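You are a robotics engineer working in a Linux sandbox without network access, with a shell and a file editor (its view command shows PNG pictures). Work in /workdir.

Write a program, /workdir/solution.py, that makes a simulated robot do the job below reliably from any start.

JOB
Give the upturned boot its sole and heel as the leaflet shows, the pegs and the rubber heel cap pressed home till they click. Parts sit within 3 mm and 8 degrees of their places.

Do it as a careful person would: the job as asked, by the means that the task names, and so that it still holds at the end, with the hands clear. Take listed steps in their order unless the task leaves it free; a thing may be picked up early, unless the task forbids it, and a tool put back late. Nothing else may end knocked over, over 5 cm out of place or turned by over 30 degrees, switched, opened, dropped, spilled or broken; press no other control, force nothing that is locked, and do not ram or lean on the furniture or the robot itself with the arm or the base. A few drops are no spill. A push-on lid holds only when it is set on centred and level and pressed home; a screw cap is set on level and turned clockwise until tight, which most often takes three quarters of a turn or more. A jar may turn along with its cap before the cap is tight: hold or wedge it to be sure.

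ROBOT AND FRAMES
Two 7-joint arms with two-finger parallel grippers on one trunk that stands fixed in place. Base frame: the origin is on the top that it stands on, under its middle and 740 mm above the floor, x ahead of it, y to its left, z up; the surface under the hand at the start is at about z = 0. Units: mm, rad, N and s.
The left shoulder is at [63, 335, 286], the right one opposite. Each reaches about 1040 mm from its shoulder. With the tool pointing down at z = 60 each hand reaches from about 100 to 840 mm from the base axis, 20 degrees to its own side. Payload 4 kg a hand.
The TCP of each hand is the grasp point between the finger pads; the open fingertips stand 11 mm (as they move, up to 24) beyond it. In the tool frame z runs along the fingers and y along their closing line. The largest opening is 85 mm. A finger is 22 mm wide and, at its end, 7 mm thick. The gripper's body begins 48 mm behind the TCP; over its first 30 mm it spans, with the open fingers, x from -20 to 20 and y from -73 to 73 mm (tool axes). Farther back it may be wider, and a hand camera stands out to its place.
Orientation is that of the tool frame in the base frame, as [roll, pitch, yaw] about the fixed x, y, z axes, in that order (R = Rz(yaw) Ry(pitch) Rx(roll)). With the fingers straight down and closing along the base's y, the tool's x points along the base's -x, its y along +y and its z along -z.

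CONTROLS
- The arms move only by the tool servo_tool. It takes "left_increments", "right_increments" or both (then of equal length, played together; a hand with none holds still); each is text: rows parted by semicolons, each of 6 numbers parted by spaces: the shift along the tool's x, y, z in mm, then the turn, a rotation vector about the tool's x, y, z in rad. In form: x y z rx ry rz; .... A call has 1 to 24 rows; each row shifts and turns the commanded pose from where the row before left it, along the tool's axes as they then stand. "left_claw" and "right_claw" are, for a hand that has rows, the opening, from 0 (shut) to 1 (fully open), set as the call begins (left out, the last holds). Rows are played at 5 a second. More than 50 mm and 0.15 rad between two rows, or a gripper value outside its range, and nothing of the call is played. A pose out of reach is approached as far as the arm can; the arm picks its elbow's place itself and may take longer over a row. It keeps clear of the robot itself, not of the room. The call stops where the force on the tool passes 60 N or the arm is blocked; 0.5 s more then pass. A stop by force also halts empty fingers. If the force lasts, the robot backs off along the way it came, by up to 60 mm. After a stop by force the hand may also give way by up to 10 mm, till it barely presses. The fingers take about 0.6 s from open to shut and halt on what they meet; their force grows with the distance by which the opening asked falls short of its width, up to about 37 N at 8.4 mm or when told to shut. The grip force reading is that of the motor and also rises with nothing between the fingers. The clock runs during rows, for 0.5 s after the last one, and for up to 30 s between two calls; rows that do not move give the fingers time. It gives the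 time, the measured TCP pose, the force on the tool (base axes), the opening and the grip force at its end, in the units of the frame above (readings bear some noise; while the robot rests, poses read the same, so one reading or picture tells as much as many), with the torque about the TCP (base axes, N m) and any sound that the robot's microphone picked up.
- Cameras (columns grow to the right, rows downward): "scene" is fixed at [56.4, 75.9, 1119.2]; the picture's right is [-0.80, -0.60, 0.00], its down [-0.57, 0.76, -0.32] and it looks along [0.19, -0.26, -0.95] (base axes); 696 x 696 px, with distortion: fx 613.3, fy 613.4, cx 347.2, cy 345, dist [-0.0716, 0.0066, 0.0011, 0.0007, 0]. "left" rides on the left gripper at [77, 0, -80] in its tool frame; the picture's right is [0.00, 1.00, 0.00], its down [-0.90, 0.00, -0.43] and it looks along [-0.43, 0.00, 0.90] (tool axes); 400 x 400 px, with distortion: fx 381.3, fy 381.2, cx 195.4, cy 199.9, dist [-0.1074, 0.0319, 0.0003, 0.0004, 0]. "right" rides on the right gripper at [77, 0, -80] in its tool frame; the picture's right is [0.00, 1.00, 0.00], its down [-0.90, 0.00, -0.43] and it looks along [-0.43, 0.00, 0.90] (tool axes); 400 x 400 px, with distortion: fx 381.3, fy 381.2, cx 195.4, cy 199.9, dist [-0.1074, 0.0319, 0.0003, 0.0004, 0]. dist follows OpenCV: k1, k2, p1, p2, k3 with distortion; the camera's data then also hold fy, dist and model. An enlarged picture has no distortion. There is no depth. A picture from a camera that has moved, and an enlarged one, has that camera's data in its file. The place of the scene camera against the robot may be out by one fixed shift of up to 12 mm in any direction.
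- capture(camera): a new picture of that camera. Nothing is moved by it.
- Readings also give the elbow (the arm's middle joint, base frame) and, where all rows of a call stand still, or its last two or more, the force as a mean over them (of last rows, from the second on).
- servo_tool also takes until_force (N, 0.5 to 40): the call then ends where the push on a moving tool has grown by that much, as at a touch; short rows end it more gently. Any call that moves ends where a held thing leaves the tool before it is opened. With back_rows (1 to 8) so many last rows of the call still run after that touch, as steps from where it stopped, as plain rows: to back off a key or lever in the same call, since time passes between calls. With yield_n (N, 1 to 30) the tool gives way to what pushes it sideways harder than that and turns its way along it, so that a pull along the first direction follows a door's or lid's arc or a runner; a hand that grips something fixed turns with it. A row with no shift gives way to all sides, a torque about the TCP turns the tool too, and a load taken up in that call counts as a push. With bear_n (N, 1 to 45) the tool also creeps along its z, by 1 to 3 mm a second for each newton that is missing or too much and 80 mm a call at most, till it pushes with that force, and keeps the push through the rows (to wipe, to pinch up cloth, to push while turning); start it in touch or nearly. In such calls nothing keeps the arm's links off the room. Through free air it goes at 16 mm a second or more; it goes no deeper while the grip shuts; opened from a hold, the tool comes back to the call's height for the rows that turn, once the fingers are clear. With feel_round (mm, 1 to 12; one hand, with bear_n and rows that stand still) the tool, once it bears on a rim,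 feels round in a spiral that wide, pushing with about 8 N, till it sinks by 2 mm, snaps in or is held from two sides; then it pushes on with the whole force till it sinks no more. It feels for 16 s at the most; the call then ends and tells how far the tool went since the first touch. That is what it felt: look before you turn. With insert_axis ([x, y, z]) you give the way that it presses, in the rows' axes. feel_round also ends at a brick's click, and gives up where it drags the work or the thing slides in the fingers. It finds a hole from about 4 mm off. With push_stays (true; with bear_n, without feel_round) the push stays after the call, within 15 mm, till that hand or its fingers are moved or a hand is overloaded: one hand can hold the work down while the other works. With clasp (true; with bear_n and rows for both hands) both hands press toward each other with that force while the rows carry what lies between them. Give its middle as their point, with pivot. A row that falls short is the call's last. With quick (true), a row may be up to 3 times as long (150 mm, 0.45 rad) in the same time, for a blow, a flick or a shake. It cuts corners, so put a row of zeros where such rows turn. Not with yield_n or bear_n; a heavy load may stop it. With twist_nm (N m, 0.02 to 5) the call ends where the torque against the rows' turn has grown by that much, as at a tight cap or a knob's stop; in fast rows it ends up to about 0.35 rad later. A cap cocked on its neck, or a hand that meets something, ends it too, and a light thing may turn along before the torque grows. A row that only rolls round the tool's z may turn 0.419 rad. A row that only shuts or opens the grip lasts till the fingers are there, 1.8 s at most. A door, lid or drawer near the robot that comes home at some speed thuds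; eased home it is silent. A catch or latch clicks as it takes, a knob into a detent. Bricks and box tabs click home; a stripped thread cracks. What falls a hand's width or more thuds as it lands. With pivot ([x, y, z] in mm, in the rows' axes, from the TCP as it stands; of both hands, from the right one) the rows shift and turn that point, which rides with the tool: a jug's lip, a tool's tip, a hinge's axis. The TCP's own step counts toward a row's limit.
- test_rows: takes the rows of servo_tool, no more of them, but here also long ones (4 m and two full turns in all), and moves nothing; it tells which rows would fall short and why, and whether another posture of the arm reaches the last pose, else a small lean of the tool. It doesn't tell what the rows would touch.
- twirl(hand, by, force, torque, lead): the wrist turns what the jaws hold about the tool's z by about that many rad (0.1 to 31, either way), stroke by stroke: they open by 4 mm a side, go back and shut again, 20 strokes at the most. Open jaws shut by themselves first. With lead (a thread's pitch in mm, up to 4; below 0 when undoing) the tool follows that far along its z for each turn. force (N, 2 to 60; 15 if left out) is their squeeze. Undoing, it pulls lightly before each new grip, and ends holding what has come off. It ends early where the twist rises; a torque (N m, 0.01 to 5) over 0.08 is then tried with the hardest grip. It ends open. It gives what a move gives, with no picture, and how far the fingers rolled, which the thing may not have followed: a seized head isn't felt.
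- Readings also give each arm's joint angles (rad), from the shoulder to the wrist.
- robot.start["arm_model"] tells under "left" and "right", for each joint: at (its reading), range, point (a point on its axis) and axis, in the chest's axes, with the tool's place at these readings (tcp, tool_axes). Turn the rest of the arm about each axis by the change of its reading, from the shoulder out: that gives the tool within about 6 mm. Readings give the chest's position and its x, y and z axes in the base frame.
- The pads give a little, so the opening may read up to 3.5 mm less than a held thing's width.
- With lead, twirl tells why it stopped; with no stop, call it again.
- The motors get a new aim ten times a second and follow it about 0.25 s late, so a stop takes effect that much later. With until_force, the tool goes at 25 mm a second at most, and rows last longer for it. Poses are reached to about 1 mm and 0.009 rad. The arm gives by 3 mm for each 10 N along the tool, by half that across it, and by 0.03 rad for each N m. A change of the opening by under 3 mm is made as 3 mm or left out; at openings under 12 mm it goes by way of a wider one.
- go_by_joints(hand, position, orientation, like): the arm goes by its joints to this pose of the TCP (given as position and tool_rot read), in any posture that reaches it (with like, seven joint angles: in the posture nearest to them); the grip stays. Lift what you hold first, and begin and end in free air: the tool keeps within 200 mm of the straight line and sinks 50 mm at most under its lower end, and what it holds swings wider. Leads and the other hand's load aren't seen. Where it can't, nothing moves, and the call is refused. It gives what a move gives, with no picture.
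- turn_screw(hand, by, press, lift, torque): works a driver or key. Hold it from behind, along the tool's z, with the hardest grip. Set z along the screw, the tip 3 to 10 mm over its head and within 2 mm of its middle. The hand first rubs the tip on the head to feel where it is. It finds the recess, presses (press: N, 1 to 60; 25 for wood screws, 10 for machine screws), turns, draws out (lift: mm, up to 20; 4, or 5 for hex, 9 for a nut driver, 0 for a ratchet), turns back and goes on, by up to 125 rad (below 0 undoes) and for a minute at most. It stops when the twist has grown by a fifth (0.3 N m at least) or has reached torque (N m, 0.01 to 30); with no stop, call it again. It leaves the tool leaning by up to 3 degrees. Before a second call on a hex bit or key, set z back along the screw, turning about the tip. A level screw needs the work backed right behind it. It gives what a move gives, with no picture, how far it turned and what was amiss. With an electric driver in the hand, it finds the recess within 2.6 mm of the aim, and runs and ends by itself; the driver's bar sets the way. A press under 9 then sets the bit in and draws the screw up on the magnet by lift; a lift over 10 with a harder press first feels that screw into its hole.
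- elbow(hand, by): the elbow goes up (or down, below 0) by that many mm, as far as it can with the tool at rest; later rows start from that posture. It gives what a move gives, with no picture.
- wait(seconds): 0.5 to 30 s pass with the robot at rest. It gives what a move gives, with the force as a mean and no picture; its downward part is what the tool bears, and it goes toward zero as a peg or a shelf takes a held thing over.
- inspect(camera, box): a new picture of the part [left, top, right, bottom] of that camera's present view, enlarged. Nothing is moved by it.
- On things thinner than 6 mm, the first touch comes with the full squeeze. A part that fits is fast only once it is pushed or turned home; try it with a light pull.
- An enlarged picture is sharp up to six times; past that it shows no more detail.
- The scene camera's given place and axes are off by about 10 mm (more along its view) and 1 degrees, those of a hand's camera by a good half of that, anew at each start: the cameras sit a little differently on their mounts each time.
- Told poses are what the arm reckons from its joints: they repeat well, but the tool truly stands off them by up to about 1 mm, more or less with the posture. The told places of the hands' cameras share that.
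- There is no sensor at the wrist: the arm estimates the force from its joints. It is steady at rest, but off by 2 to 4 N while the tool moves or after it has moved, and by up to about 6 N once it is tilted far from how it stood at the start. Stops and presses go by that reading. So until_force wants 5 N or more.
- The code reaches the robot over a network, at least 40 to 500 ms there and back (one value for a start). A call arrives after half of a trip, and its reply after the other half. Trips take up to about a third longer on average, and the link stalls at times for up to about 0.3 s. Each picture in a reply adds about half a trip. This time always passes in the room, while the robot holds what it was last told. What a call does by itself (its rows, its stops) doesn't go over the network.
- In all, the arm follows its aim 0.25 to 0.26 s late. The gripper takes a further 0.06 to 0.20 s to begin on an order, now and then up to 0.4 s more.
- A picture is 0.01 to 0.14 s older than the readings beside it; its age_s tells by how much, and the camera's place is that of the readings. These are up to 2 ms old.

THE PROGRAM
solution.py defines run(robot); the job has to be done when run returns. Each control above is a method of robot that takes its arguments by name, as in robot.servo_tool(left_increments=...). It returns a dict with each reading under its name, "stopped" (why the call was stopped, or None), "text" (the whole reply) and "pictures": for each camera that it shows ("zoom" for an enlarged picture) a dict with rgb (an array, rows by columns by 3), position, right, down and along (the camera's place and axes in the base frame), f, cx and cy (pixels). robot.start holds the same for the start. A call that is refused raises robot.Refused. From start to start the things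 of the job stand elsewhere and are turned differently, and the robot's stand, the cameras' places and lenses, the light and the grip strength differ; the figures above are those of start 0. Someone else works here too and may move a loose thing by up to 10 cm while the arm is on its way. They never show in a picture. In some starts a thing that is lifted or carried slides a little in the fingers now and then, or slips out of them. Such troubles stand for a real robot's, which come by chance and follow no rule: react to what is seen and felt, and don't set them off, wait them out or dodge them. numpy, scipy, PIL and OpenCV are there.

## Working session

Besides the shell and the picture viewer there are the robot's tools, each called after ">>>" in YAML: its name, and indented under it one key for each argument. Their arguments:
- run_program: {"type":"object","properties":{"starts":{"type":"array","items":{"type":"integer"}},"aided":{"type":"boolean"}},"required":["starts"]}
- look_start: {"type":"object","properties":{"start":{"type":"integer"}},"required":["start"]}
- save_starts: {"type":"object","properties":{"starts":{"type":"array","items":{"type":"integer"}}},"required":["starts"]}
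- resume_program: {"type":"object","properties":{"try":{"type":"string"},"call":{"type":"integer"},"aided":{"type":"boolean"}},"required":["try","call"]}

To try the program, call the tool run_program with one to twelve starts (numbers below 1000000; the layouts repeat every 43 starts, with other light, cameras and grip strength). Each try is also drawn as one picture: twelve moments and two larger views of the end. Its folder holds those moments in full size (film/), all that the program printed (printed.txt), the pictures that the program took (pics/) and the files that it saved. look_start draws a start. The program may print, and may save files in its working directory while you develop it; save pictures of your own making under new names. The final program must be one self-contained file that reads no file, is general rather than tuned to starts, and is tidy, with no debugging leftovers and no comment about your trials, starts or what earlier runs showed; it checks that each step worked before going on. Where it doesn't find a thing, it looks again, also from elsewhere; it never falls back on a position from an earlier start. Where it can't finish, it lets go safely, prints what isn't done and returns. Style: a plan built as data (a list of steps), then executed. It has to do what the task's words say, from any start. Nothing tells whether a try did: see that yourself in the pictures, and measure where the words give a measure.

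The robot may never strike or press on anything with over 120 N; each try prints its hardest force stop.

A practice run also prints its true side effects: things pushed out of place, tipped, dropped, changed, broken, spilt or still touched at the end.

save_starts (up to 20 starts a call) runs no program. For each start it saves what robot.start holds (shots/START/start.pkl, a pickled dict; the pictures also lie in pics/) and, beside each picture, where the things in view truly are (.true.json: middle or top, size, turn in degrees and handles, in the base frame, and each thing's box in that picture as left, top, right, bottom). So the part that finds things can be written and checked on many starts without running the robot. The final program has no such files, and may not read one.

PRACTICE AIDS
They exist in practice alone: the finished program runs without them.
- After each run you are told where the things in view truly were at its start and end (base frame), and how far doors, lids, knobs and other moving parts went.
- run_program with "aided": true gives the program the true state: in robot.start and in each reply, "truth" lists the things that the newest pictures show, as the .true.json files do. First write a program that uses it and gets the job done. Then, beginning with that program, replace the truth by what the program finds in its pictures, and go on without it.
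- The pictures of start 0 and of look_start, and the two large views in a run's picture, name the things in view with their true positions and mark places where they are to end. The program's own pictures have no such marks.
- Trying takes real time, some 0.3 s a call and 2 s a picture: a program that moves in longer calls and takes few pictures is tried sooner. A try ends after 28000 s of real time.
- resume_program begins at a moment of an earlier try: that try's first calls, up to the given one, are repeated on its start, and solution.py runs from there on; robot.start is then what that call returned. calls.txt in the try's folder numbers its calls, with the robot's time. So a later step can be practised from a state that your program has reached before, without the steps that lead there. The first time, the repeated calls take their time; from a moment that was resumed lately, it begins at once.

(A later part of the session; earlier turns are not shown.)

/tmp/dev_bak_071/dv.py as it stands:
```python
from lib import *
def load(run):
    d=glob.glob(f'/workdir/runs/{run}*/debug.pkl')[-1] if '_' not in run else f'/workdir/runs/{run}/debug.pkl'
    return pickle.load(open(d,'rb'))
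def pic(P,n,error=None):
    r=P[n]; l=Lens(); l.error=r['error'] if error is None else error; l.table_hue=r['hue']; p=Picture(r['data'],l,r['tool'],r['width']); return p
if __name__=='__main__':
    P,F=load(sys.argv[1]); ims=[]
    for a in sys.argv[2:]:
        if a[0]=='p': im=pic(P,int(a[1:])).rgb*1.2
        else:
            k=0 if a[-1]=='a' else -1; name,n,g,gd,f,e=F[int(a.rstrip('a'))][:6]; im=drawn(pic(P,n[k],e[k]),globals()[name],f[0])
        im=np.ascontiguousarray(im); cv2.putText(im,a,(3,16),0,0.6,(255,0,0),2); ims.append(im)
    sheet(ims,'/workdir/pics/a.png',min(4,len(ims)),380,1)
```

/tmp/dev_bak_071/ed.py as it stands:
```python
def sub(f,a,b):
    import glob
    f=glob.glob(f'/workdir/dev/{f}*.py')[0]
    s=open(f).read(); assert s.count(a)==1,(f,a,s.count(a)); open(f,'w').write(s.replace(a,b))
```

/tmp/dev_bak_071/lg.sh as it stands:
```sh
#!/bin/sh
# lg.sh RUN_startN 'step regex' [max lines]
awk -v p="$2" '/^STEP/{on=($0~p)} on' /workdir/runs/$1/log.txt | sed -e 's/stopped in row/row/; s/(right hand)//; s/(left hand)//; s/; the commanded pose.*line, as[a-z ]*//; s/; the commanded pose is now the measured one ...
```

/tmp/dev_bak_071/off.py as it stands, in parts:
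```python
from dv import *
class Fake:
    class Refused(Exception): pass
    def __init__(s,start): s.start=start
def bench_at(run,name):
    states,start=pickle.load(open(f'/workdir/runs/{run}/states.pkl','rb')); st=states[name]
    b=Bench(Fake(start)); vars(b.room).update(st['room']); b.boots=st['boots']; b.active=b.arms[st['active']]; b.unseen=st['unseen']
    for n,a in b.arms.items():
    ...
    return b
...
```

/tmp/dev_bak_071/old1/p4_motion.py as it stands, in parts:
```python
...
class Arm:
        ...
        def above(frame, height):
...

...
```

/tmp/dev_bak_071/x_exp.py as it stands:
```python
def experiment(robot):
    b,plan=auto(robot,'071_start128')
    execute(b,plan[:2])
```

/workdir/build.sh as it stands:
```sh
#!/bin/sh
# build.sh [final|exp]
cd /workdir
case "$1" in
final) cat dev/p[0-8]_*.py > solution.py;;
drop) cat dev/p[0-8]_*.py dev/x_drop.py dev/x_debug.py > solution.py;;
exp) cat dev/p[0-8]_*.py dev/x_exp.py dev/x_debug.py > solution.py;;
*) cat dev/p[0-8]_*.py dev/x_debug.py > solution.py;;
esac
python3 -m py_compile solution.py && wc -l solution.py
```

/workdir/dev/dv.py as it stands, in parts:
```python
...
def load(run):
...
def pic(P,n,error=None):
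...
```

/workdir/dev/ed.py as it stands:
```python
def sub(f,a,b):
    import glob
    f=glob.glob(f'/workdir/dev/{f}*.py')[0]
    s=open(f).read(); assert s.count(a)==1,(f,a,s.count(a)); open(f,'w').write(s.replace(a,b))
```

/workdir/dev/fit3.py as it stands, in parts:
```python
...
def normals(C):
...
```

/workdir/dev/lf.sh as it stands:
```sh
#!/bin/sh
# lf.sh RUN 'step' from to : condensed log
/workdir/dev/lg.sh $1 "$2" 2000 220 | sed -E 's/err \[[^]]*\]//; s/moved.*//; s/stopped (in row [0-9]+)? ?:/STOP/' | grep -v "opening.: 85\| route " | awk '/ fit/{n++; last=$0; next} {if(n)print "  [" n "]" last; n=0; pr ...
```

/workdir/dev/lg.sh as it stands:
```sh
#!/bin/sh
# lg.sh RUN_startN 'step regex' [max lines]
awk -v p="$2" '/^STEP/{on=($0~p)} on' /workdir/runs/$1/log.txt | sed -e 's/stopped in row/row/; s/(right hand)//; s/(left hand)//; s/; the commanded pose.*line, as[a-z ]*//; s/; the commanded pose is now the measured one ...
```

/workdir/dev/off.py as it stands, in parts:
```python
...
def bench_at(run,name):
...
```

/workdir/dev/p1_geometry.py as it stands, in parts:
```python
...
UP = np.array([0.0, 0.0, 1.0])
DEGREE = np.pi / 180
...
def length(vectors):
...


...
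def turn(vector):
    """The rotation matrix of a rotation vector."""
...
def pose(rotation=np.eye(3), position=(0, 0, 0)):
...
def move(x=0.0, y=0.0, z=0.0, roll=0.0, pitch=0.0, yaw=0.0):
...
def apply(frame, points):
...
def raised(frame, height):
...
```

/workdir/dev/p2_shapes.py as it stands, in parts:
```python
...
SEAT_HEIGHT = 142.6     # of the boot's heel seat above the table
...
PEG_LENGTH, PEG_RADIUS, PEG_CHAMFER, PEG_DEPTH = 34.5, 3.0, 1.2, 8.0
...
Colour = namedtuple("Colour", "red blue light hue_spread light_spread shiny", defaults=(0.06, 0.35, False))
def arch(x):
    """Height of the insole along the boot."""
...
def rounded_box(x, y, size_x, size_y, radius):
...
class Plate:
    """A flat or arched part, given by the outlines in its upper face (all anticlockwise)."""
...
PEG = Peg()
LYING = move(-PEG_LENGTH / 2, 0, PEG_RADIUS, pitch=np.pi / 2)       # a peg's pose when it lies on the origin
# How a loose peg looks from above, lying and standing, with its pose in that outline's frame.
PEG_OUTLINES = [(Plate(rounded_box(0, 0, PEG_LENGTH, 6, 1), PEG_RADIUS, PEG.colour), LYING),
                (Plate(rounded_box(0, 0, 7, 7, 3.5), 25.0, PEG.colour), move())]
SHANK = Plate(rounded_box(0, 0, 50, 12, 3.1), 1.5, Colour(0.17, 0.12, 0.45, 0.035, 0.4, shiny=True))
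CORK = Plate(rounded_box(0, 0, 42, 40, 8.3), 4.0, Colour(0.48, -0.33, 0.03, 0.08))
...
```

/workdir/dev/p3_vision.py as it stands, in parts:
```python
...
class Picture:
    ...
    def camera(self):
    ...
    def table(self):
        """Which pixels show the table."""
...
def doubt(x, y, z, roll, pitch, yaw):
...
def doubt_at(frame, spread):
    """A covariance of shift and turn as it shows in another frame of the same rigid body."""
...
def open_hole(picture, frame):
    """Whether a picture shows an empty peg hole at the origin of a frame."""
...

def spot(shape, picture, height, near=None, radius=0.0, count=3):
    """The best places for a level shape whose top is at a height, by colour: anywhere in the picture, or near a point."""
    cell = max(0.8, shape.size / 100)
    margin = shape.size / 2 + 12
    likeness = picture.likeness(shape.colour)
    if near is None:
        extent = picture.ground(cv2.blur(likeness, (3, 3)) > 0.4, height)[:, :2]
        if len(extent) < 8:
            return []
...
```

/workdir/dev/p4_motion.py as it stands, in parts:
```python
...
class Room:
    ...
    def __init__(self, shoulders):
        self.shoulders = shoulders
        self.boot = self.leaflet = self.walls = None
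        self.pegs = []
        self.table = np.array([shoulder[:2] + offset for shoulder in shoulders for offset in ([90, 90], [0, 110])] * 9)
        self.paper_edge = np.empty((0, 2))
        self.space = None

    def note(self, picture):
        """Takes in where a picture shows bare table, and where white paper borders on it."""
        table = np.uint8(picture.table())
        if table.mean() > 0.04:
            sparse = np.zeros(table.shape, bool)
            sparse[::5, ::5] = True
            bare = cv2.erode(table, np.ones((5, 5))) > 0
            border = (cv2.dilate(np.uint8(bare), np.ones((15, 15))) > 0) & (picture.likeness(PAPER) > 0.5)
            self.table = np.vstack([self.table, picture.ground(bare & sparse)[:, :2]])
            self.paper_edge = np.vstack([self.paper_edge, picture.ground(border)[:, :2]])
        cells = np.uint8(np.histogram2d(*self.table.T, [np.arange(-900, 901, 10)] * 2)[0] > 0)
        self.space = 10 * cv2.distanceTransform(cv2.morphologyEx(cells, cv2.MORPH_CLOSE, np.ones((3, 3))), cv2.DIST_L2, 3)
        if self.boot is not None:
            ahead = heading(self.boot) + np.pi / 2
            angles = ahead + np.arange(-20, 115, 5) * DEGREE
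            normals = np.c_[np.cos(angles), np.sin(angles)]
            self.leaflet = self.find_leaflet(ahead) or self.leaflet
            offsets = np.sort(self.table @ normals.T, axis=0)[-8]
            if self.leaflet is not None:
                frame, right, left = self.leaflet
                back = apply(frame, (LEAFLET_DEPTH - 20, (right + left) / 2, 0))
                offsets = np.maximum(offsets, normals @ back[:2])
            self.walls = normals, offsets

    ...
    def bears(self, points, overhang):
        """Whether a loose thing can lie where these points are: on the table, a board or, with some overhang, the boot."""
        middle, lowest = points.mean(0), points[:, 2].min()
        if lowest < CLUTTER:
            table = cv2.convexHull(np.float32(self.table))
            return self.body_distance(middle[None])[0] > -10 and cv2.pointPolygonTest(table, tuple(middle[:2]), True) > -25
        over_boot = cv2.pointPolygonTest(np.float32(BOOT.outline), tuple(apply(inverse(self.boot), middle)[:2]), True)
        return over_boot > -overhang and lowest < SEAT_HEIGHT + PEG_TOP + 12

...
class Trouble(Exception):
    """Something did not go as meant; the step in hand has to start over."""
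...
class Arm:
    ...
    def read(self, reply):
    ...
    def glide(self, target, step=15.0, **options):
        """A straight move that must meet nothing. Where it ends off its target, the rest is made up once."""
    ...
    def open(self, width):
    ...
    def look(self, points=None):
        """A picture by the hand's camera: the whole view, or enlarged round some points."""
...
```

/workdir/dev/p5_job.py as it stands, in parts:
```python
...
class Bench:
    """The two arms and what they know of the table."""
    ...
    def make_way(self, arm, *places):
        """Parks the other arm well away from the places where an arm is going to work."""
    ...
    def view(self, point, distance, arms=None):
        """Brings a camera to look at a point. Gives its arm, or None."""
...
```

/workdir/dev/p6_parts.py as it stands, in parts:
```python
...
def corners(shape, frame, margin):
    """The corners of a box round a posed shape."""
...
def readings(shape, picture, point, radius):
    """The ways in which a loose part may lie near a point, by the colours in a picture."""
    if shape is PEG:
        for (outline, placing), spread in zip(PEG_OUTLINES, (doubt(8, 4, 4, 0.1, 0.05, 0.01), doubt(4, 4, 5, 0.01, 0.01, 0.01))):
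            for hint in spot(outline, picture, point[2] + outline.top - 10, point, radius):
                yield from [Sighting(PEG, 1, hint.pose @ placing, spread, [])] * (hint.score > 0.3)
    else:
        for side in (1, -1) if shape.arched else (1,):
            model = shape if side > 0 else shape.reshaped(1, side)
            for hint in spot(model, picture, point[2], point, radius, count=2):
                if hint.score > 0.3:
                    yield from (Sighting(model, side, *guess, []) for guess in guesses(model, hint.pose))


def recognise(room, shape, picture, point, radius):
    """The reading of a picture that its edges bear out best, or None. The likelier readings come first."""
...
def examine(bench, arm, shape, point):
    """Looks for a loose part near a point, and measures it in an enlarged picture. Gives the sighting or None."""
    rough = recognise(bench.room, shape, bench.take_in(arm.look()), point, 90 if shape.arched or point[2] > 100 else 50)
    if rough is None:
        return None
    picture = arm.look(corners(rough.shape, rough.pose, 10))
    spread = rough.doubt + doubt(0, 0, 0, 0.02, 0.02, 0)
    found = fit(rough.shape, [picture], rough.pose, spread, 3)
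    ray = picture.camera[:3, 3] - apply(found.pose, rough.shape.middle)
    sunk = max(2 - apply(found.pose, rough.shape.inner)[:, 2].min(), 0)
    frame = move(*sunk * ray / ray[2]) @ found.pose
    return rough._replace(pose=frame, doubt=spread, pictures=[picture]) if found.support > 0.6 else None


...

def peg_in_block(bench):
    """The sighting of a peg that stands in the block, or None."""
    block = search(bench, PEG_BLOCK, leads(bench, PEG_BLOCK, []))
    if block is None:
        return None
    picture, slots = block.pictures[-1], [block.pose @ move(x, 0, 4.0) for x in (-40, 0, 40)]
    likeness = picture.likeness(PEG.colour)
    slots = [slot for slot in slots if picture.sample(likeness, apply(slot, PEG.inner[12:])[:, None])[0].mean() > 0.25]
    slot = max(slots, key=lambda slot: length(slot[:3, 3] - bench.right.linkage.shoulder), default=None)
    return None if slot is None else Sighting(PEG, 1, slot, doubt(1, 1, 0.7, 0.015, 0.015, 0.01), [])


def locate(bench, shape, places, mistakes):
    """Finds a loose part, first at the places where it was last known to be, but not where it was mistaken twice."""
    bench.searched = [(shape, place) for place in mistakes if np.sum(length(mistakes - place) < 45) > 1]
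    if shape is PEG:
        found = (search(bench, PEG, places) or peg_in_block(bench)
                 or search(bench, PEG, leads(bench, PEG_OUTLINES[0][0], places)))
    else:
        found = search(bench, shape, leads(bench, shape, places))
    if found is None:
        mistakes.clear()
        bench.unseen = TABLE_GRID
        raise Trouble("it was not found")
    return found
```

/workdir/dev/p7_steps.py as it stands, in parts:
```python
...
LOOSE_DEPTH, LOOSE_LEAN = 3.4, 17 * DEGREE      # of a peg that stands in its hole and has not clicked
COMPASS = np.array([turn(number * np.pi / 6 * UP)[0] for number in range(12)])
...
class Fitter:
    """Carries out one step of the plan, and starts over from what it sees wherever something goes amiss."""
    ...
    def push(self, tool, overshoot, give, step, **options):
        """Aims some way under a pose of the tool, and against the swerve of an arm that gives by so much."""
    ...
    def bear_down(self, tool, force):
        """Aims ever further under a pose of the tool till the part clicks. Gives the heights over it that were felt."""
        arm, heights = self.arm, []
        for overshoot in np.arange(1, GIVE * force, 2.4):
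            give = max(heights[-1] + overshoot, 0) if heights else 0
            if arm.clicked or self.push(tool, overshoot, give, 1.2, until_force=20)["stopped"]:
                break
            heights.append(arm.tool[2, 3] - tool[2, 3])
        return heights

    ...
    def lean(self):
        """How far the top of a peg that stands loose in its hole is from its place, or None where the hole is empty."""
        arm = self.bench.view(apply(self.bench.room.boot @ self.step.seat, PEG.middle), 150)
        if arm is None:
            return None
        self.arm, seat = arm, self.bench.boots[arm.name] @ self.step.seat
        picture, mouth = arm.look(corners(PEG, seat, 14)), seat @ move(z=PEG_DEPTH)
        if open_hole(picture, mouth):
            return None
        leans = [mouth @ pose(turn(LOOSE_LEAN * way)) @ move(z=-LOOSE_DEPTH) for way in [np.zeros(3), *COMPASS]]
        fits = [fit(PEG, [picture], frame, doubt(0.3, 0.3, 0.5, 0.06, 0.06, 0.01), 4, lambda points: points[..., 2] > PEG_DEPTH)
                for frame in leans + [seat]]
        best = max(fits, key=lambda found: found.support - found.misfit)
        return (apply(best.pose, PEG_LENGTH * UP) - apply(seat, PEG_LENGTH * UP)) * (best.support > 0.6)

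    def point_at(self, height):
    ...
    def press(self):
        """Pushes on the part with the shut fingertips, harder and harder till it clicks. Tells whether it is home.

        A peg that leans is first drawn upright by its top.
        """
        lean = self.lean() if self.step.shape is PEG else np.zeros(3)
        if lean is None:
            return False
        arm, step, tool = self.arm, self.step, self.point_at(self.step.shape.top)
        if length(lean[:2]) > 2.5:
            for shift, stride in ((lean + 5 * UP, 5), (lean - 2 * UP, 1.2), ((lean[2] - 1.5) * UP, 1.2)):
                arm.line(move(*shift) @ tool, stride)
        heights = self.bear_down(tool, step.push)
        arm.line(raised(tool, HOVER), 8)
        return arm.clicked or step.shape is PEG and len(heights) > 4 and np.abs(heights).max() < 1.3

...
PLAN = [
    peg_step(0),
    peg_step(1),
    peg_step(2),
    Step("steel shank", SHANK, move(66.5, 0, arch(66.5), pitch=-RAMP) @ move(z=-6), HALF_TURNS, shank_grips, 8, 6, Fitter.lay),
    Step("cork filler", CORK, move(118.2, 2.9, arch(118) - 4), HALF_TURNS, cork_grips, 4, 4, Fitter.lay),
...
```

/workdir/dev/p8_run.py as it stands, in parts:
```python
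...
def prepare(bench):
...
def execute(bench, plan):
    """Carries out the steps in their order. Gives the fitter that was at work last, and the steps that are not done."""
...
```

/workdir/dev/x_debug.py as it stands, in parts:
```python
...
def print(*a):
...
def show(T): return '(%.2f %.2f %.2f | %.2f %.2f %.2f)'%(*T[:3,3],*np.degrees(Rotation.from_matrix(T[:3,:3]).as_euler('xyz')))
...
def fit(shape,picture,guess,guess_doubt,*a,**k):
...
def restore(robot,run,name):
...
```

View /workdir/pics/a.png

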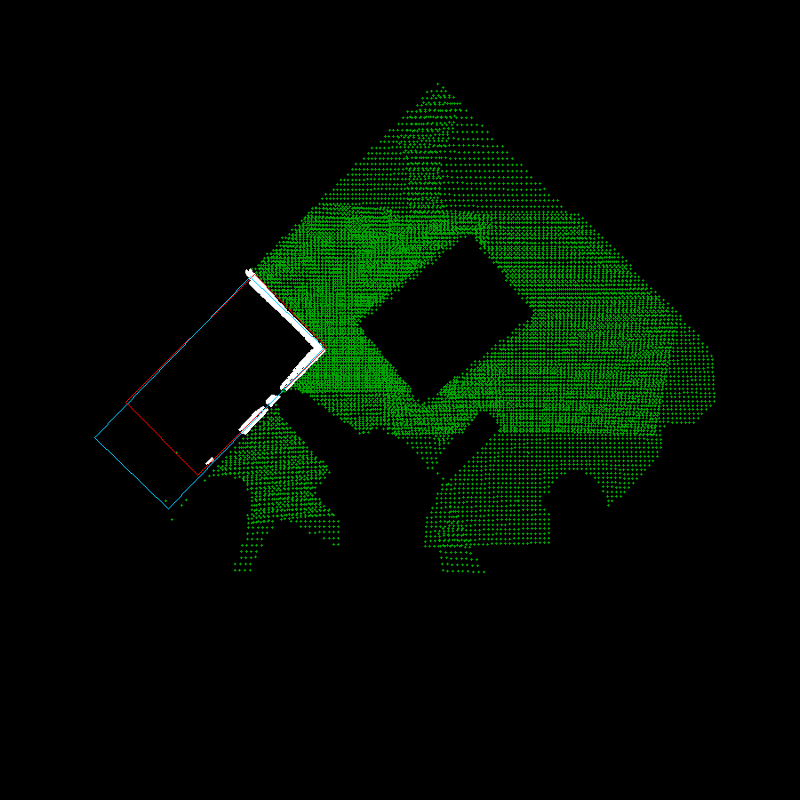

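```bash
cd /workdir/dev; cat > /tmp/e1.py <<'E'
from ed import *
sub('p4','''        self.table = np.array([shoulder[:2] + offset for shoulder in shoulders for offset in ([90, 90], [0, 110])] * 9)
        self.paper_edge = np.empty((0, 2))
''','''        self.stand = np.array([shoulder[:2] + offset for shoulder in shoulders for offset in ([90, 90], [0, 110])])
        self.table = self.paper_edge = np.empty((0, 2))
''')
sub('p4','''            offsets = np.sort(self.table @ normals.T, axis=0)[-8]
''','''            offsets = np.sort(np.vstack([self.table] + 8 * [self.stand]) @ normals.T, axis=0)[-8]
''')
sub('p4','''            table = cv2.convexHull(np.float32(self.table))
''','''            table = cv2.convexHull(np.float32(np.vstack([self.table, self.stand])))
''')
sub('p2','''# How a loose peg looks from above, lying and standing, with its pose in that outline's frame.
PEG_OUTLINES = [(Plate(rounded_box(0, 0, PEG_LENGTH, 6, 1), PEG_RADIUS, PEG.colour), LYING),
                (Plate(rounded_box(0, 0, 7, 7, 3.5), 25.0, PEG.colour), move())]
''','''# How a loose peg looks from above. On the boot, which has almost its colour, its hue has to match closely.
LYING_PEG = Plate(rounded_box(0, 0, PEG_LENGTH, 6, 1), PEG_RADIUS, PEG.colour)
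PEG_ON_BOOT = Plate(LYING_PEG.outline, PEG_RADIUS, Colour(0.39, -0.24, 0.1, 0.04, 0.6))
STANDING_PEG = Plate(rounded_box(0, 0, 7, 7, 3.5), 25.0, PEG.colour)
''')
sub('p6','''        for (outline, placing), spread in zip(PEG_OUTLINES, (doubt(8, 4, 4, 0.1, 0.05, 0.01), doubt(4, 4, 5, 0.01, 0.01, 0.01))):
            for hint in spot(outline, picture, point[2] + outline.top - 10, point, radius):
''','''        lying, standing = (LYING, doubt(8, 4, 4, 0.1, 0.05, 0.01)), (move(), doubt(4, 4, 5, 0.01, 0.01, 0.01))
        looks = [(LYING_PEG, *lying), (STANDING_PEG, *standing) if point[2] < 100 else (PEG_ON_BOOT, *lying)]
        for outline, placing, spread in looks:
            for hint in spot(outline, picture, point[2] + outline.top - 10, point, radius):
''')
sub('p6','PEG_OUTLINES[0][0]','LYING_PEG')
sub('p7','''        arm = self.bench.view(apply(self.bench.room.boot @ self.step.seat, PEG.middle), 150)
        if arm is None:
            return None
        self.arm, seat = arm, self.bench.boots[arm.name] @ self.step.seat
        picture, mouth = arm.look(corners(PEG, seat, 14)), seat @ move(z=PEG_DEPTH)
        if open_hole(picture, mouth):
            return None
        leans = [mouth @ pose(turn(LOOSE_LEAN * way)) @ move(z=-LOOSE_DEPTH) for way in [np.zeros(3), *COMPASS]]
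        fits = [fit(PEG, [picture], frame, doubt(0.3, 0.3, 0.5, 0.06, 0.06, 0.01), 4, lambda points: points[..., 2] > PEG_DEPTH)
                for frame in leans + [seat]]
        best = max(fits, key=lambda found: found.support - found.misfit)
        return (apply(best.pose, PEG_LENGTH * UP) - apply(seat, PEG_LENGTH * UP)) * (best.support > 0.6)
''','''        arm, seat = self.arm, self.bench.boots[self.arm.name] @ self.step.seat
        mouth, pictures, sight = seat @ move(z=PEG_DEPTH), [], -UP
        self.bench.make_way(arm, seat[:3, 3])
        while len(pictures) < 2 and arm.view(apply(seat, PEG.middle), 150, (-10, 0, 55, 20), unlike=sight):
            pictures.append(arm.look(corners(PEG, seat, 14)))
            sight = pictures[-1].camera[:3, 2]
        if not pictures:
            raise Trouble("its hole could not be looked at")
        leans = [mouth @ pose(turn(LOOSE_LEAN * way)) @ move(z=-LOOSE_DEPTH) for way in [np.zeros(3), *COMPASS]]
        spread = doubt_at(move(z=PEG_LENGTH / 2 - LOOSE_DEPTH), doubt(0.5, 0.5, 0.5, 0.08, 0.08, 0.01))
        best = max((fit(PEG, pictures, frame, spread, 4, above_hole) for frame in leans + [seat]),
                   key=lambda found: found.support - found.misfit)
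        return apply(best.pose, PEG_LENGTH * UP) - apply(seat, PEG_LENGTH * UP) if best.support > 0.6 else None
''')
sub('p7','''        """How far the top of a peg that stands loose in its hole is from its place, or None where the hole is empty."""''',
'''        """How far the top of a peg that stands loose in its hole is from its place, by two slanting looks, or None where
        no peg stands there."""''')
sub('p6','''def peg_in_block(bench):''','''def above_hole(points):
    return points[..., 2] > PEG_DEPTH


def peg_in_block(bench):''')
sub('p7','''            if arm.clicked or self.push(tool, overshoot, give, 1.2, until_force=20)["stopped"]:
''','''            if arm.clicked or min(heights, default=0) < -2 or self.push(tool, overshoot, give, 1.2, until_force=20)["stopped"]:
''')
sub('p7','''        if lean is None:
            return False
''','''        if lean is None:
            self.tumbled = True
            return False
''')
E
PYTHONPATH=.:$PYTHONPATH python3 /tmp/e1.py; grep -n "open_hole\|PEG_OUTLINES" p*.py x_*.py; cat x_exp.py; cat x_drop.py
cat > /tmp/c4.py <<'E'
from off import *
P,F=load('096_start205'); b=bench_at('096_start205','peg 2')
for n in (23,37):
    p=pic(P,n); pt=apply(b.room.boot@PLAN[1].seat,PEG.middle)
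    print([round(h.score,2) for h in spot(PEG_ON_BOOT,p,pt[2]-7,pt,90)])
    r=recognise(b.room,PEG,p,pt,90); print(r and show(r.pose))
E
PYTHONPATH=.:$PYTHONPATH python3 /tmp/c4.py
```

```text
p3_vision.py:240:def open_hole(picture, frame):


def experiment(robot):
    best=[]
    for run in ('089_start156','083_start143','083_start150','089_start154','075_start130','089_start153','075_start135'):
        states,start=_pk.load(open(f'/workdir/runs/{run}/states.pkl','rb'))
        for name in ('steel shank','cork filler','leather midsole'):
            st=states[name]
            best.append((min(length(np.array(robot.start[n+'_position'])-st['arms'][n]['aim'][:3,3]) for n in ('left','right')),run))
    run='083_start150'
    b,plan=restore(robot,run,'cork filler')
    for a in b.arms.values(): a.aim=a.tool
    arm=min(b.arms.values(),key=lambda a:length(a.tool[:3,3]-b.room.boot[:3,3]))
    step=plan[0] if length(apply(inverse(b.room.boot),arm.tool[:3,3])[0:1]-118)<25 else PLAN[3]
    f=Fitter(b,step); f.arm=b.active=arm
    print(run,step.name,'check',f.check(),f.downhill)
    f.settle()


# ---- forced drops (practice only)
_DROP=dict(p=0.5,names='shank|cork|sole|lift|cap',flip='',only='')
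_truth={}
class _Spy:
    def __init__(s,r): s._r=r
    def __getattr__(s,k):
        v=getattr(s._r,k)
        if k not in ('capture','inspect'): return v
        def f(**a):
            r=v(**a); t=r.get('truth')
            if t is not None:
                _truth['now']=t['things'] if isinstance(t,dict) and 'things' in t else t
                for th in _truth['now']:
                    if 'centre' in th and th['name']!='beech peg' and th['centre'][1]>-600:
                        old=_truth.setdefault('was',{}).get(th['name']); new=np.array(th['centre']); _truth['was'][th['name']]=new
                        if old is not None and length(old-new)>1.9 and th['name']!=_truth.get('step'): print('MOVED',th['name'],(new-old).round())
            return r
        return f
def _true(step):
    key='peg' if step.shape is PEG else step.name
    try: return ' '.join('%s y%d t%d'%(t['centre'],t['yaw'],t['tilt']) for t in _truth.get('now',[]) if key in t['name'] and 'block' not in t['name'])
    except Exception as e: return str(_truth.get('now'))[:200]
_bring=Fitter.bring
def _br(self):
    arm=self.arm; rng=_truth['rng']
    if not hasattr(self,'_dropped'):
        self._dropped=True
        if rng.random()<_DROP['p'] and __import__('re').search(_DROP['names'],self.step.name):
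            def travel(target):
                del arm.travel
                route=arm.route(target)
                if route is None: return arm.travel(target)
                stops=[arm.angles]+[s.angles for s in route]; u=rng.uniform(0.1,0.85)*len(route); k=int(u)
                for s in route[:k]: arm.travel(s.tool)
                tool=arm.linkage.forward(stops[k]+(u-k)*(stops[k+1]-stops[k]))[0]
                t2=raised(tool,15)@move(0,0,0,*rng.normal(0,0.25,2))
                arm.travel(t2 if arm.posture(t2,8) is not None and arm.route(t2) else tool)
                arm.open(max(arm.width,self.grip.width)+14); arm.open(max(self.grip.width-self.grip.squeeze,0))
                log('  FORCED DROP at',show(arm.tool)); raise Trouble('drop')
            arm.travel=travel
    try: return _bring(self)
    finally: vars(arm).pop('travel',None)
Fitter.bring=_br
_cg0=Fitter.choose_grip
def _cg1(self):
    log('  TRUTH',_true(self.step),'| found',apply(self.found.pose,self.found.shape.middle).round(0),'side',self.found.side); return _cg0(self)
Fitter.choose_grip=_cg1
def experiment(robot):
    _truth['rng']=np.random.default_rng(int(abs(robot.start['pictures']['left']['rgb'].astype(int).sum()))+_DROP.get('seed',0))
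    bench=Bench(_Spy(robot)); prepare(bench); bad=[]
    for step in [s for s in PLAN if __import__('re').search(_DROP.get('only',''),s.name)]:
        fitter,undone=execute(bench,[step])
        if undone:
            bad.append(step.name); log('FAILED',step.name)
            try:
                fitter.recover()
                if fitter.held is not None: fitter.set_down()
            except Trouble: pass
            if step.shape is PEG: bench.room.pegs.append(step.seat[:2,3])
    _bi.print('FAILED:',bad)
_locate=locate
def locate(bench,shape,places,mistakes):
    f=_locate(bench,shape,places,mistakes)
    if _truth.get('flip') is shape:
        _truth['flip']=None; log('  PRETEND OVER'); return f._replace(side=-1)
    return f
_fi0=Fitter.__init__
def _fi1(self,bench,step):
    _fi0(self,bench,step); _truth.get('was',{}).pop(_truth.get('step'),None); _truth['step']=step.name
    if _DROP.get('flip') and __import__('re').search(_DROP['flip'],step.name) and step.work is not Fitter.square_up and 'align' not in step.name: _truth['flip']=step.shape
Fitter.__init__=_fi1
_sd=Fitter.set_down
def _sd1(self):
    self.tumbled=True; return _sd(self)
Fitter.set_down=_sd1
[0.39, 0.18, 0.16]
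(82.50 84.15 132.64 | 177.36 89.72 -115.50)
[0.33, 0.2, 0.16]
(84.98 85.23 143.22 | -177.33 89.86 -104.06)
```

```bash
cd /workdir/dev; cat > /tmp/c4.py <<'E'
from off import *
import glob,os
P,F=load('096_start205'); b=bench_at('096_start205','peg 2')
cols=[Colour(0.39,-0.24,0.1,0.04,0.6),Colour(0.385,-0.23,0.15,0.04,0.8),Colour(0.39,-0.24,0.15,0.05,0.8),Colour(0.4,-0.25,0.15,0.06,0.8),Colour(0.38,-0.225,0.15,0.035,0.8)]
shapes=[Plate(LYING_PEG.outline,3,c) for c in cols]
for n in (23,37):
    p=pic(P,n); pt=apply(b.room.boot@PLAN[1].seat,PEG.middle)
    print([[round(h.score,2) for h in spot(s,p,pt[2]-7,pt,90)][:2] for s in shapes])
for run in sorted(glob.glob('/workdir/runs/09[56]_*'))[::2]:
    run=os.path.basename(run); P,F=load(run); b=bench_at(run,'peg 1')
    ns=[f[1][-1] for f in F if f[0]=='BOOT'][1:4]
    pt=apply(b.room.boot,(65,0,12))
    ps=[pic(P,n,(b.left if length(P[n]['error']-b.left.lens.error).sum()<length(P[n]['error']-b.right.lens.error).sum() else b.right).lens.error) for n in ns[1:]]
    print(run,[max([round(h.score,2) for p in ps for h in spot(s,p,pt[2]-7,pt,90)],default=0) for s in shapes],[bool(recognise(b.room,PEG,p,pt,90)) for p in ps])
E
PYTHONPATH=.:$PYTHONPATH python3 /tmp/c4.py
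```

```text
[[0.39, 0.18], [0.44, 0.17], [0.39, 0.22], [0.34, 0.27], [0.47, 0.19]]
[[0.33, 0.2], [0.4, 0.18], [0.36, 0.24], [0.32, 0.29], [0.42, 0.2]]
095_start155 [0, 0, 0, 0, 0] [False, False]
095_start166 [0.16, 0.19, 0.19, 0.18, 0.19] [False, False]
095_start168 [0, 0.17, 0.19, 0.3, 0.17] [False, False]
095_start170 [0, 0, 0, 0, 0] [False, False]
095_start173 [0.2, 0.21, 0.23, 0.32, 0.19] [False, False]
095_start178 [0, 0, 0, 0, 0] [False, False]
096_start172 [0.15, 0.16, 0, 0, 0.18] [False, False]
096_start176 [0.22, 0.18, 0.32, 0.44, 0] [False, False]
096_start180 [0.22, 0.2, 0.26, 0.29, 0.15] [False, False]
096_start182 [0.16, 0.15, 0.21, 0.27, 0] [False, False]
096_start184 [0, 0, 0, 0, 0] [False, False]
096_start186 [0, 0, 0, 0, 0] [False, False]
```

```bash
cd /workdir/dev; cat > /tmp/e1.py <<'E'
from ed import *
sub('p2','Colour(0.39, -0.24, 0.1, 0.04, 0.6)','Colour(0.38, -0.225, 0.15, 0.035, 0.8)')
sub('p6','spread, [])] * (hint.score > 0.3)','spread, [])] * (hint.score > 0.25)')
s=open('p3_vision.py').read(); a=s.index('def open_hole'); b=s.index('def spot('); open('p3_vision.py','w').write(s[:a]+s[b:])
sub('p6','''    sunk = max(2 - apply(found.pose, rough.shape.inner)[:, 2].min(), 0)
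''','''    lowest = apply(found.pose, rough.shape.inner)[:, 2].min()
    sunk = max((2 if lowest < 100 else SEAT_HEIGHT - 3) - lowest, 0)
''')
E
PYTHONPATH=.:$PYTHONPATH python3 /tmp/e1.py
cat > x_exp.py <<'E'


def experiment(robot):
    b,plan=restore(robot,'096_start205','peg 1')
    b.room.stand=b.room.table[:4]; b.room.table=b.room.table[36:]; b.room.note(b.overviews[-1])
    print(execute(b,plan[:3])[1])
E
cd ..; ./build.sh exp
```

```text
2101 solution.py
```

>>> resume_program:
  try: "096_start205"
  call: 31

```text
start 205: the program ran to its end; ended at 289 s after 95 calls; force stops 0; side effects: none; picture: runs/097_start205/film.png
truly, at the start (base frame, mm): leather midsole middle [195.0, 142.0, 9.0], turned -131.0 degrees; rubber outsole middle [-137.0, 183.0, 18.0], turned 46.0 degrees; brown heel lift middle [494.0, -118.0, 19.0], turned -51.0 degrees; cream heel lift middle [387.0, 14.0, 19.0], turned -51.0 degrees; red heel lift middle [441.0, -53.0, 19.0], turned -51.0 degrees; steel shank middle [310.0, -50.0, 19.0], turned -51.0 degrees; cork filler middle [364.0, -116.0, 19.0], turned -51.0 degrees; beech peg middle [139.0, -99.0, 21.0], turned -44.0 degrees; beech peg middle [168.0, -127.0, 21.0], turned -44.0 degrees; beech peg middle [197.0, -155.0, 21.0], turned -44.0 degrees; rubber heel cap middle [416.0, -182.0, 21.0], turned -51.0 degrees; leaflet middle [263.0, 358.0, 133.0], turned -44.0 degrees; heel board middle [399.0, -87.0, 9.0], turned -51.0 degrees; peg block middle [168.0, -127.0, 8.0], turned -44.0 degrees
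truly, at the end (base frame, mm): leather midsole middle [195.0, 142.0, 9.0], turned -131.0 degrees; rubber outsole middle [-137.0, 183.0, 18.0], turned 46.0 degrees; brown heel lift middle [494.0, -118.0, 19.0], turned -51.0 degrees; cream heel lift middle [387.0, 14.0, 19.0], turned -51.0 degrees; red heel lift middle [441.0, -53.0, 19.0], turned -51.0 degrees; steel shank middle [310.0, -50.0, 19.0], turned -51.0 degrees; cork filler middle [364.0, -116.0, 19.0], turned -51.0 degrees; beech peg middle [71.0, 77.0, 152.0], turned -14.0 degrees; beech peg middle [88.0, 95.0, 152.0], turned -14.0 degrees; beech peg middle [64.0, 102.0, 153.0], turned -44.0 degrees; rubber heel cap middle [416.0, -182.0, 21.0], turned -51.0 degrees; sole board middle [-123.0, 192.0, 14.0], turned -28.0 degrees; peg block middle [170.0, -126.0, 8.0], turned -44.0 degrees; leaflet middle [263.0, 358.0, 133.0], turned -44.0 degrees; heel board middle [399.0, -87.0, 9.0], turned -51.0 degrees
peg 2: press @199 | peg 3: press @259 | [] @289
```

```bash
cd /workdir; dev/lf.sh 097_start205 'peg' 1 120 | grep -A14 "quick" | grep -v "^ . line.* $" | cut -c1-110; grep fit runs/097_start205/log.txt | grep "p\[.*,.*\]" | cut -c1-90
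```

```text
 l line t161 #27 [ 72.2 80.4 165.6] w5.7/22 F[-1. -5. 5.] {'quick': 1.0} heard: snap
STEP peg 2 call 30
 l reach t168 #31 [ 153.6 -109. 178.3] w14.7/0 F[ 0. 3. -1.] 
 [2] fit6 PEG_BLOCK p[11] (169.81 -125.70 -0.62 | 0.11 0.32 136.02) sup 0.98 
 grip left (-0.00 -0.00 38.60 | 180.00 0.00 180.00) pitch 0 cost 0.0 side 1 cpu 1.1
 l reach t174 #35 [ 169.6 -125.2 87. ] w85.2/0 F[0. 0. 0.] 
 [1] fit7 PEG p[12] (169.89 -126.06 3.31 | -0.21 0.26 136.02) sup 0.98 
--
>>> peg 2: press
 l reach t202 #53 [ 82.6 90. 208.5] w14.7/0 F[ 0. 1. -1.] 
 l reach t207 #56 [ 82.3 98.1 208.9] w85.2/0 F[-1. -0. 0.] 
 [14] fit23 PEG p[15, 16] (88.50 93.98 134.39 | -0.02 -1.50 -44.62) sup 0.20 
 l reach t210 #58 [ 89. 94.5 238.5] w85.2/0 F[-0. 2. -2.] 
 l line t219 #64 [ 88.8 96.7 190.1] w0.0/19 F[-1. 2. 7.] u20 heard: snap
--
>>> peg 3: press
 l reach t260 #88 [ 58.2 104.1 208.4] w14.7/0 F[ 0. 0. -0.] 
 l reach t274 #92 [109.2 132.6 170.7] w85.2/0 F[ 0. -0. 2.] 
 [14] fit42 PEG p[22, 23] (64.81 101.02 135.75 | -1.64 -3.52 -44.58) sup 0.94 
 l reach t282 #95 [ 64.9 101.4 238.5] w85.2/0 F[-0. 2. 0.] 
 l line t288 #97 [ 64.9 101.4 192.5] w0.0/20 F[-0. 0. 6.] u20 heard: snap
>>> []
   fit10 PEG p[15, 16] (89.94 94.52 139.44 | 0.80 -2.66 -44.65) sup 0.10 moved [-0.14  0.3
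   fit11 PEG p[15, 16] (87.99 95.46 140.21 | 12.01 0.44 -44.50) sup 0.33 moved [-1.25  0.7
   fit12 PEG p[15, 16] (89.48 94.12 139.20 | 12.47 -13.30 -46.92) sup 0.94 moved [-1.41 -0
   fit13 PEG p[15, 16] (89.49 94.11 139.20 | 12.15 -13.64 -45.54) sup 0.92 moved [ 0.05 -1
   fit14 PEG p[15, 16] (92.04 98.66 140.26 | 10.82 -13.89 -44.33) sup 0.37 moved [-0.48  1
   fit15 PEG p[15, 16] (92.02 98.67 140.23 | 10.59 -13.93 -43.50) sup 0.43 moved [-1.05 -0
   fit16 PEG p[15, 16] (89.01 93.25 138.95 | -10.13 -7.60 -43.72) sup 0.06 moved [ 0.58 -1
   fit17 PEG p[15, 16] (88.28 93.88 139.28 | -17.36 -1.62 -44.12) sup 0.06 moved [-0.58  0
   fit18 PEG p[15, 16] (89.63 95.25 139.47 | -5.96 7.13 -45.47) sup 0.06 moved [-0.02 -0.9
   fit19 PEG p[15, 16] (87.71 95.31 139.81 | -3.27 22.32 -46.59) sup 0.12 moved [ 1.6  -1.
   fit20 PEG p[15, 16] (91.89 98.90 139.93 | 9.14 16.45 -44.73) sup 0.22 moved [-0.35  2.3
   fit21 PEG p[15, 16] (88.30 95.24 140.40 | 11.42 9.55 -44.45) sup 0.10 moved [-1.97 -1.2
   fit22 PEG p[15, 16] (87.90 95.38 140.78 | 11.89 1.77 -45.11) sup 0.16 moved [-3.15  0.1
   fit23 PEG p[15, 16] (88.50 93.98 134.39 | -0.02 -1.50 -44.62) sup 0.20 moved [-0.44 -0.
   fit29 PEG p[22, 23] (65.69 101.56 137.53 | -1.70 -3.38 -44.58) sup 0.96 moved [-0.57  1
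   fit30 PEG p[22, 23] (65.71 101.66 139.46 | 9.15 -7.67 -46.40) sup 0.02 moved [-1.96  2.
   fit31 PEG p[22, 23] (65.83 101.60 139.29 | 9.13 -8.23 -45.68) sup 0.02 moved [ 0.07  1.
   fit32 PEG p[22, 23] (65.75 101.54 139.29 | 8.66 -8.32 -44.76) sup 0.02 moved [ 1.56  0.
   fit33 PEG p[22, 23] (66.01 99.39 139.85 | -5.06 -16.12 -44.66) sup 0.24 moved [ 1.56  0
   fit34 PEG p[22, 23] (65.71 100.43 139.81 | -7.32 -21.00 -42.58) sup 0.10 moved [-1.42 -
   fit35 PEG p[22, 23] (64.36 99.33 139.29 | -17.28 -4.93 -44.55) sup 0.18 moved [ 1.63 -0
   fit36 PEG p[22, 23] (65.61 101.51 137.53 | -1.87 -3.37 -44.07) sup 0.96 moved [-0.58 -2
   fit37 PEG p[22, 23] (64.25 101.09 140.20 | -12.38 1.06 -43.93) sup 0.10 moved [-2.14 -0
   fit38 PEG p[22, 23] (67.46 96.97 139.15 | -1.82 -1.81 -44.20) sup 0.41 moved [  0.79  -
   fit39 PEG p[22, 23] (64.90 102.28 139.74 | 3.05 13.21 -44.71) sup 0.06 moved [-0.88 -0.
   fit40 PEG p[22, 23] (64.78 102.20 139.63 | 2.30 10.00 -43.97) sup 0.20 moved [-1.26  1.
   fit41 PEG p[22, 23] (65.60 102.51 139.44 | 14.83 9.47 -43.25) sup 0.08 moved [ 0.54  0.
   fit42 PEG p[22, 23] (64.81 101.02 135.75 | -1.64 -3.52 -44.58) sup 0.94 moved [-0.85  0
```

```bash
cd /workdir/dev; cat > x_exp.py <<'E'


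_bring=Fitter.bring
def _br(self):
    seat=_bring(self)
    if not hasattr(self,'_dropped') and seat is not None:
        self._dropped=True; arm=self.arm; boot=self.bench.boots[arm.name]
        x,y,yaw={'peg 1':(5,3,0),'peg 2':(52,2,0),'peg 3':(100,0,20)}[self.step.name]
        end=move() if (arm.tool@self.held)[2,2]>0 else move(z=PEG_LENGTH,roll=np.pi)
        up=arm.tool@self.held@end
        site=apply(boot,(x,y,arch(x)+4))
        tool=move(*site)@pose(turn(25*DEGREE*(boot[:3,:3]@turn(yaw*DEGREE*UP)[:,1])))@move(*-up[:3,3])@arm.tool
        arm.glide(raised(arm.aim,25)); arm.glide(raised(tool,30)); arm.glide(tool,5)
        arm.open(25); arm.glide(raised(tool,40)); arm.open(0)
        raise Trouble('drop')
    return seat
Fitter.bring=_br
def experiment(robot):
    b=Bench(robot); prepare(b)
    print(execute(b,PLAN[:3])[1])
E
cd ..; ./build.sh exp
```

```text
2115 solution.py
```

>>> run_program:
  starts: [205,165,170,175]

```text
start 205: the program ran to its end; ended at 970 s after 395 calls; force stops 0; side effects: none; picture: runs/098_start205/film.png
truly, at the start (base frame, mm): leather midsole middle [195.0, 142.0, 9.0], turned -131.0 degrees; rubber outsole middle [-137.0, 183.0, 18.0], turned 46.0 degrees; brown heel lift middle [494.0, -118.0, 19.0], turned -51.0 degrees; cream heel lift middle [387.0, 14.0, 19.0], turned -51.0 degrees; red heel lift middle [441.0, -53.0, 19.0], turned -51.0 degrees; steel shank middle [310.0, -50.0, 19.0], turned -51.0 degrees; cork filler middle [364.0, -116.0, 19.0], turned -51.0 degrees; beech peg middle [139.0, -99.0, 21.0], turned -44.0 degrees; beech peg middle [168.0, -127.0, 21.0], turned -44.0 degrees; beech peg middle [197.0, -155.0, 21.0], turned -44.0 degrees; rubber heel cap middle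 [416.0, -182.0, 21.0], turned -51.0 degrees; leaflet middle [263.0, 358.0, 133.0], turned -44.0 degrees; heel board middle [399.0, -87.0, 9.0], turned -51.0 degrees; peg block middle [168.0, -127.0, 8.0], turned -44.0 degrees
truly, at the end (base frame, mm): leather midsole middle [195.0, 142.0, 9.0], turned -131.0 degrees; rubber outsole middle [-137.0, 183.0, 18.0], turned 46.0 degrees; brown heel lift middle [494.0, -118.0, 19.0], turned -51.0 degrees; red heel lift middle [441.0, -53.0, 19.0], turned -51.0 degrees; steel shank middle [310.0, -50.0, 19.0], turned -51.0 degrees; cork filler middle [364.0, -116.0, 19.0], turned -51.0 degrees; beech peg middle [73.0, 88.0, 146.0], turned 31.0 degrees; beech peg middle [72.0, 76.0, 152.0], turned -75.0 degrees; beech peg middle [109.0, 58.0, 145.0], turned -106.0 degrees; rubber heel cap middle [416.0, -182.0, 21.0], turned -51.0 degrees; peg block middle [168.0, -127.0, 8.0], turned -44.0 degrees; wedge middle [578.0, -653.0, 20.0], turned -45.0 degrees; sole board middle [-123.0, 192.0, 14.0], turned -28.0 degrees; heel block middle [675.0, -750.0, 17.0], turned -45.0 degrees; leaflet middle [263.0, 358.0, 133.0], turned -44.0 degrees; heel board middle [399.0, -87.0, 9.0], turned -51.0 degrees
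peg 1: drop @166 | peg 1: press @168x2 | peg 2: drop @314 | peg 2: press @316x11 | peg 2: the fingers met something on their way down @348x9 | peg 2: the fingers did not close on it @438 | peg 2: it was not found @897 | [Step(name='peg 2', shape=<<run_path>.Peg object at 0x7ff4c6762c @970

start 165: the program ran to its end; ended at 2340 s after 909 calls; force stops 3, the hardest at 76 N; side effects: sole leaflet is still touched; picture: runs/098_start165/film.png
truly, at the start (base frame, mm): leather midsole middle [491.0, 371.0, 14.0], turned 98.0 degrees; rubber outsole middle [258.0, 256.0, 10.0], turned 120.0 degrees; brown heel lift middle [453.0, -348.0, 19.0], turned -97.0 degrees; cream heel lift middle [473.0, -180.0, 19.0], turned -97.0 degrees; red heel lift middle [463.0, -264.0, 19.0], turned -97.0 degrees; steel shank middle [374.0, -169.0, 19.0], turned -97.0 degrees; cork filler middle [364.0, -253.0, 19.0], turned -97.0 degrees; beech peg middle [209.0, -244.0, 21.0], turned -89.0 degrees; rubber heel cap middle [353.0, -337.0, 21.0], turned -97.0 degrees; leaflet middle [643.0, 58.0, 133.0], turned -92.0 degrees; heel board middle [409.0, -259.0, 9.0], turned -97.0 degrees
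truly, at the end (base frame, mm): leather midsole middle [491.0, 371.0, 14.0], turned 98.0 degrees; rubber outsole middle [258.0, 256.0, 10.0], turned 120.0 degrees; brown heel lift middle [453.0, -348.0, 19.0], turned -97.0 degrees; cream heel lift middle [473.0, -180.0, 19.0], turned -97.0 degrees; red heel lift middle [463.0, -264.0, 19.0], turned -97.0 degrees; steel shank middle [374.0, -169.0, 19.0], turned -97.0 degrees; cork filler middle [364.0, -254.0, 19.0], turned -97.0 degrees; beech peg middle [329.0, 105.0, 152.0], turned 109.0 degrees; beech peg middle [305.0, 104.0, 152.0], turned -60.0 degrees; beech peg middle [319.0, 61.0, 149.0], turned 18.0 degrees; rubber heel cap middle [353.0, -337.0, 21.0], turned -97.0 degrees; leaflet middle [664.0, 5.0, 140.0], turned -90.0 degrees; sole board middle [401.0, 288.0, 14.0], turned -93.0 degrees; wedge middle [147.0, -770.0, 20.0], turned -90.0 degrees; spindle middle [396.0, -806.0, 24.0], turned -90.0 degrees; spindle board middle [352.0, -815.0, 13.0], turned -90.0 degrees
peg 1: drop @172 | peg 1: press @174x2 | peg 1: it was not seen in the hand @221 | peg 2: drop @343 | peg 2: press @344x3 | peg 2: the fingers met something on their way down @382 | peg 2: it turned in the fingers and did not click @476 | peg 2: set_down @478 | refused @709x8 | peg 3: the left hand did not get where it was sent @713x4 | peg 3: it was not found @1179x4 | peg 3: the left arm stop: the force on the tool passed its limit @2309x3 | peg 3: the left arm stop: LEFT; the commanded pose is now the me @2339 | [Step(name='peg 3', shape=<<run_path>.Peg object at 0x7f3af6d6ac @2339

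start 170: the program ran to its end; ended at 3272 s after 1198 calls; force stops 0; side effects: none; picture: runs/098_start170/film.png
truly, at the start (base frame, mm): leather midsole middle [384.0, 190.0, 15.0], turned -115.0 degrees; rubber outsole middle [149.0, 141.0, 10.0], turned 133.0 degrees; brown heel lift middle [477.0, -453.0, 19.0], turned -80.0 degrees; cream heel lift middle [448.0, -286.0, 19.0], turned -80.0 degrees; red heel lift middle [463.0, -371.0, 19.0], turned -80.0 degrees; steel shank middle [350.0, -304.0, 19.0], turned -80.0 degrees; cork filler middle [365.0, -388.0, 19.0], turned -80.0 degrees; beech peg middle [181.0, -328.0, 21.0], turned -112.0 degrees; beech peg middle [166.0, -365.0, 21.0], turned -112.0 degrees; beech peg middle [151.0, -402.0, 21.0], turned -112.0 degrees; rubber heel cap middle [379.0, -472.0, 21.0], turned -80.0 degrees; leaflet middle [646.0, -135.0, 133.0], turned -89.0 degrees; heel board middle [409.0, -381.0, 9.0], turned -80.0 degrees; sole board middle [295.0, 121.0, 14.0], turned -92.0 degrees
truly, at the end (base frame, mm): leather midsole middle [384.0, 190.0, 15.0], turned -115.0 degrees; rubber outsole middle [149.0, 141.0, 10.0], turned 133.0 degrees; brown heel lift middle [477.0, -453.0, 19.0], turned -80.0 degrees; cream heel lift middle [448.0, -286.0, 19.0], turned -80.0 degrees; red heel lift middle [463.0, -371.0, 19.0], turned -80.0 degrees; steel shank middle [350.0, -304.0, 19.0], turned -80.0 degrees; cork filler middle [365.0, -388.0, 19.0], turned -80.0 degrees; beech peg middle [304.0, -96.0, 152.0], turned -27.0 degrees; beech peg middle [329.0, -96.0, 152.0], turned -60.0 degrees; beech peg middle [319.0, -132.0, 145.0], turned -146.0 degrees; rubber heel cap middle [379.0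, -472.0, 21.0], turned -80.0 degrees; sole board middle [295.0, 121.0, 14.0], turned -92.0 degrees
peg 1: drop @163 | peg 1: press @164 | peg 2: drop @253 | peg 2: press @254x11 | peg 2: the fingers met something on their way down @291x8 | peg 2: the fingers did not close on it @440 | peg 2: the right hand stop in row 4: LEFT; the commanded pose is @629 | refused @1029x20 | peg 3: the right arm took another posture than was planned @1087x3 | peg 3: it was not found @1142x6 | peg 3: the right hand did not get where it was sent @1787x2 | peg 3: the left arm stop: the arm was blocked (forearm on someth @3082 | [Step(name='peg 3', shape=<<run_path>.Peg object at 0x7fae025f6c @3271

start 175: the program ran to its end; ended at 733 s after 307 calls; force stops 0; side effects: none; picture: runs/098_start175/film.png
truly, at the start (base frame, mm): leather midsole middle [426.0, 357.0, 13.0], turned -117.0 degrees; brown heel lift middle [412.0, -361.0, 19.0], turned -92.0 degrees; cream heel lift middle [418.0, -191.0, 19.0], turned -92.0 degrees; red heel lift middle [415.0, -277.0, 19.0], turned -92.0 degrees; steel shank middle [319.0, -189.0, 19.0], turned -92.0 degrees; cork filler middle [316.0, -274.0, 19.0], turned -92.0 degrees; beech peg middle [189.0, -225.0, 21.0], turned -118.0 degrees; beech peg middle [170.0, -261.0, 21.0], turned -118.0 degrees; beech peg middle [152.0, -296.0, 21.0], turned -118.0 degrees; rubber heel cap middle [312.0, -358.0, 21.0], turned -92.0 degrees; leaflet middle [591.0, -38.0, 133.0], turned -92.0 degrees; heel board middle [361.0, -275.0, 9.0], turned -92.0 degrees
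truly, at the end (base frame, mm): leather midsole middle [426.0, 357.0, 13.0], turned -117.0 degrees; rubber outsole middle [205.0, 264.0, 9.0], turned -58.0 degrees; brown heel lift middle [412.0, -361.0, 19.0], turned -92.0 degrees; cream heel lift middle [418.0, -191.0, 19.0], turned -92.0 degrees; red heel lift middle [415.0, -277.0, 19.0], turned -92.0 degrees; steel shank middle [319.0, -189.0, 19.0], turned -92.0 degrees; cork filler middle [316.0, -274.0, 19.0], turned -92.0 degrees; beech peg middle [274.0, 62.0, 146.0], turned 175.0 degrees; beech peg middle [255.0, 54.0, 152.0], turned -90.0 degrees; beech peg middle [267.0, 12.0, 146.0], turned -153.0 degrees; rubber heel cap middle [312.0, -358.0, 21.0], turned -92.0 degrees; sole board middle [353.0, 271.0, 14.0], turned -96.0 degrees; leaflet middle [591.0, -38.0, 133.0], turned -92.0 degrees; peg block middle [171.0, -261.0, 8.0], turned -117.0 degrees; heel board middle [361.0, -275.0, 9.0], turned -92.0 degrees
peg 1: drop @190 | peg 1: press @191 | peg 2: drop @309 | peg 2: press @311x11 | peg 2: the fingers met something on their way down @343x10 | peg 2: the fingers did not close on it @494 | [Step(name='peg 2', shape=<<run_path>.Peg object at 0x7fbcde762c @732
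```

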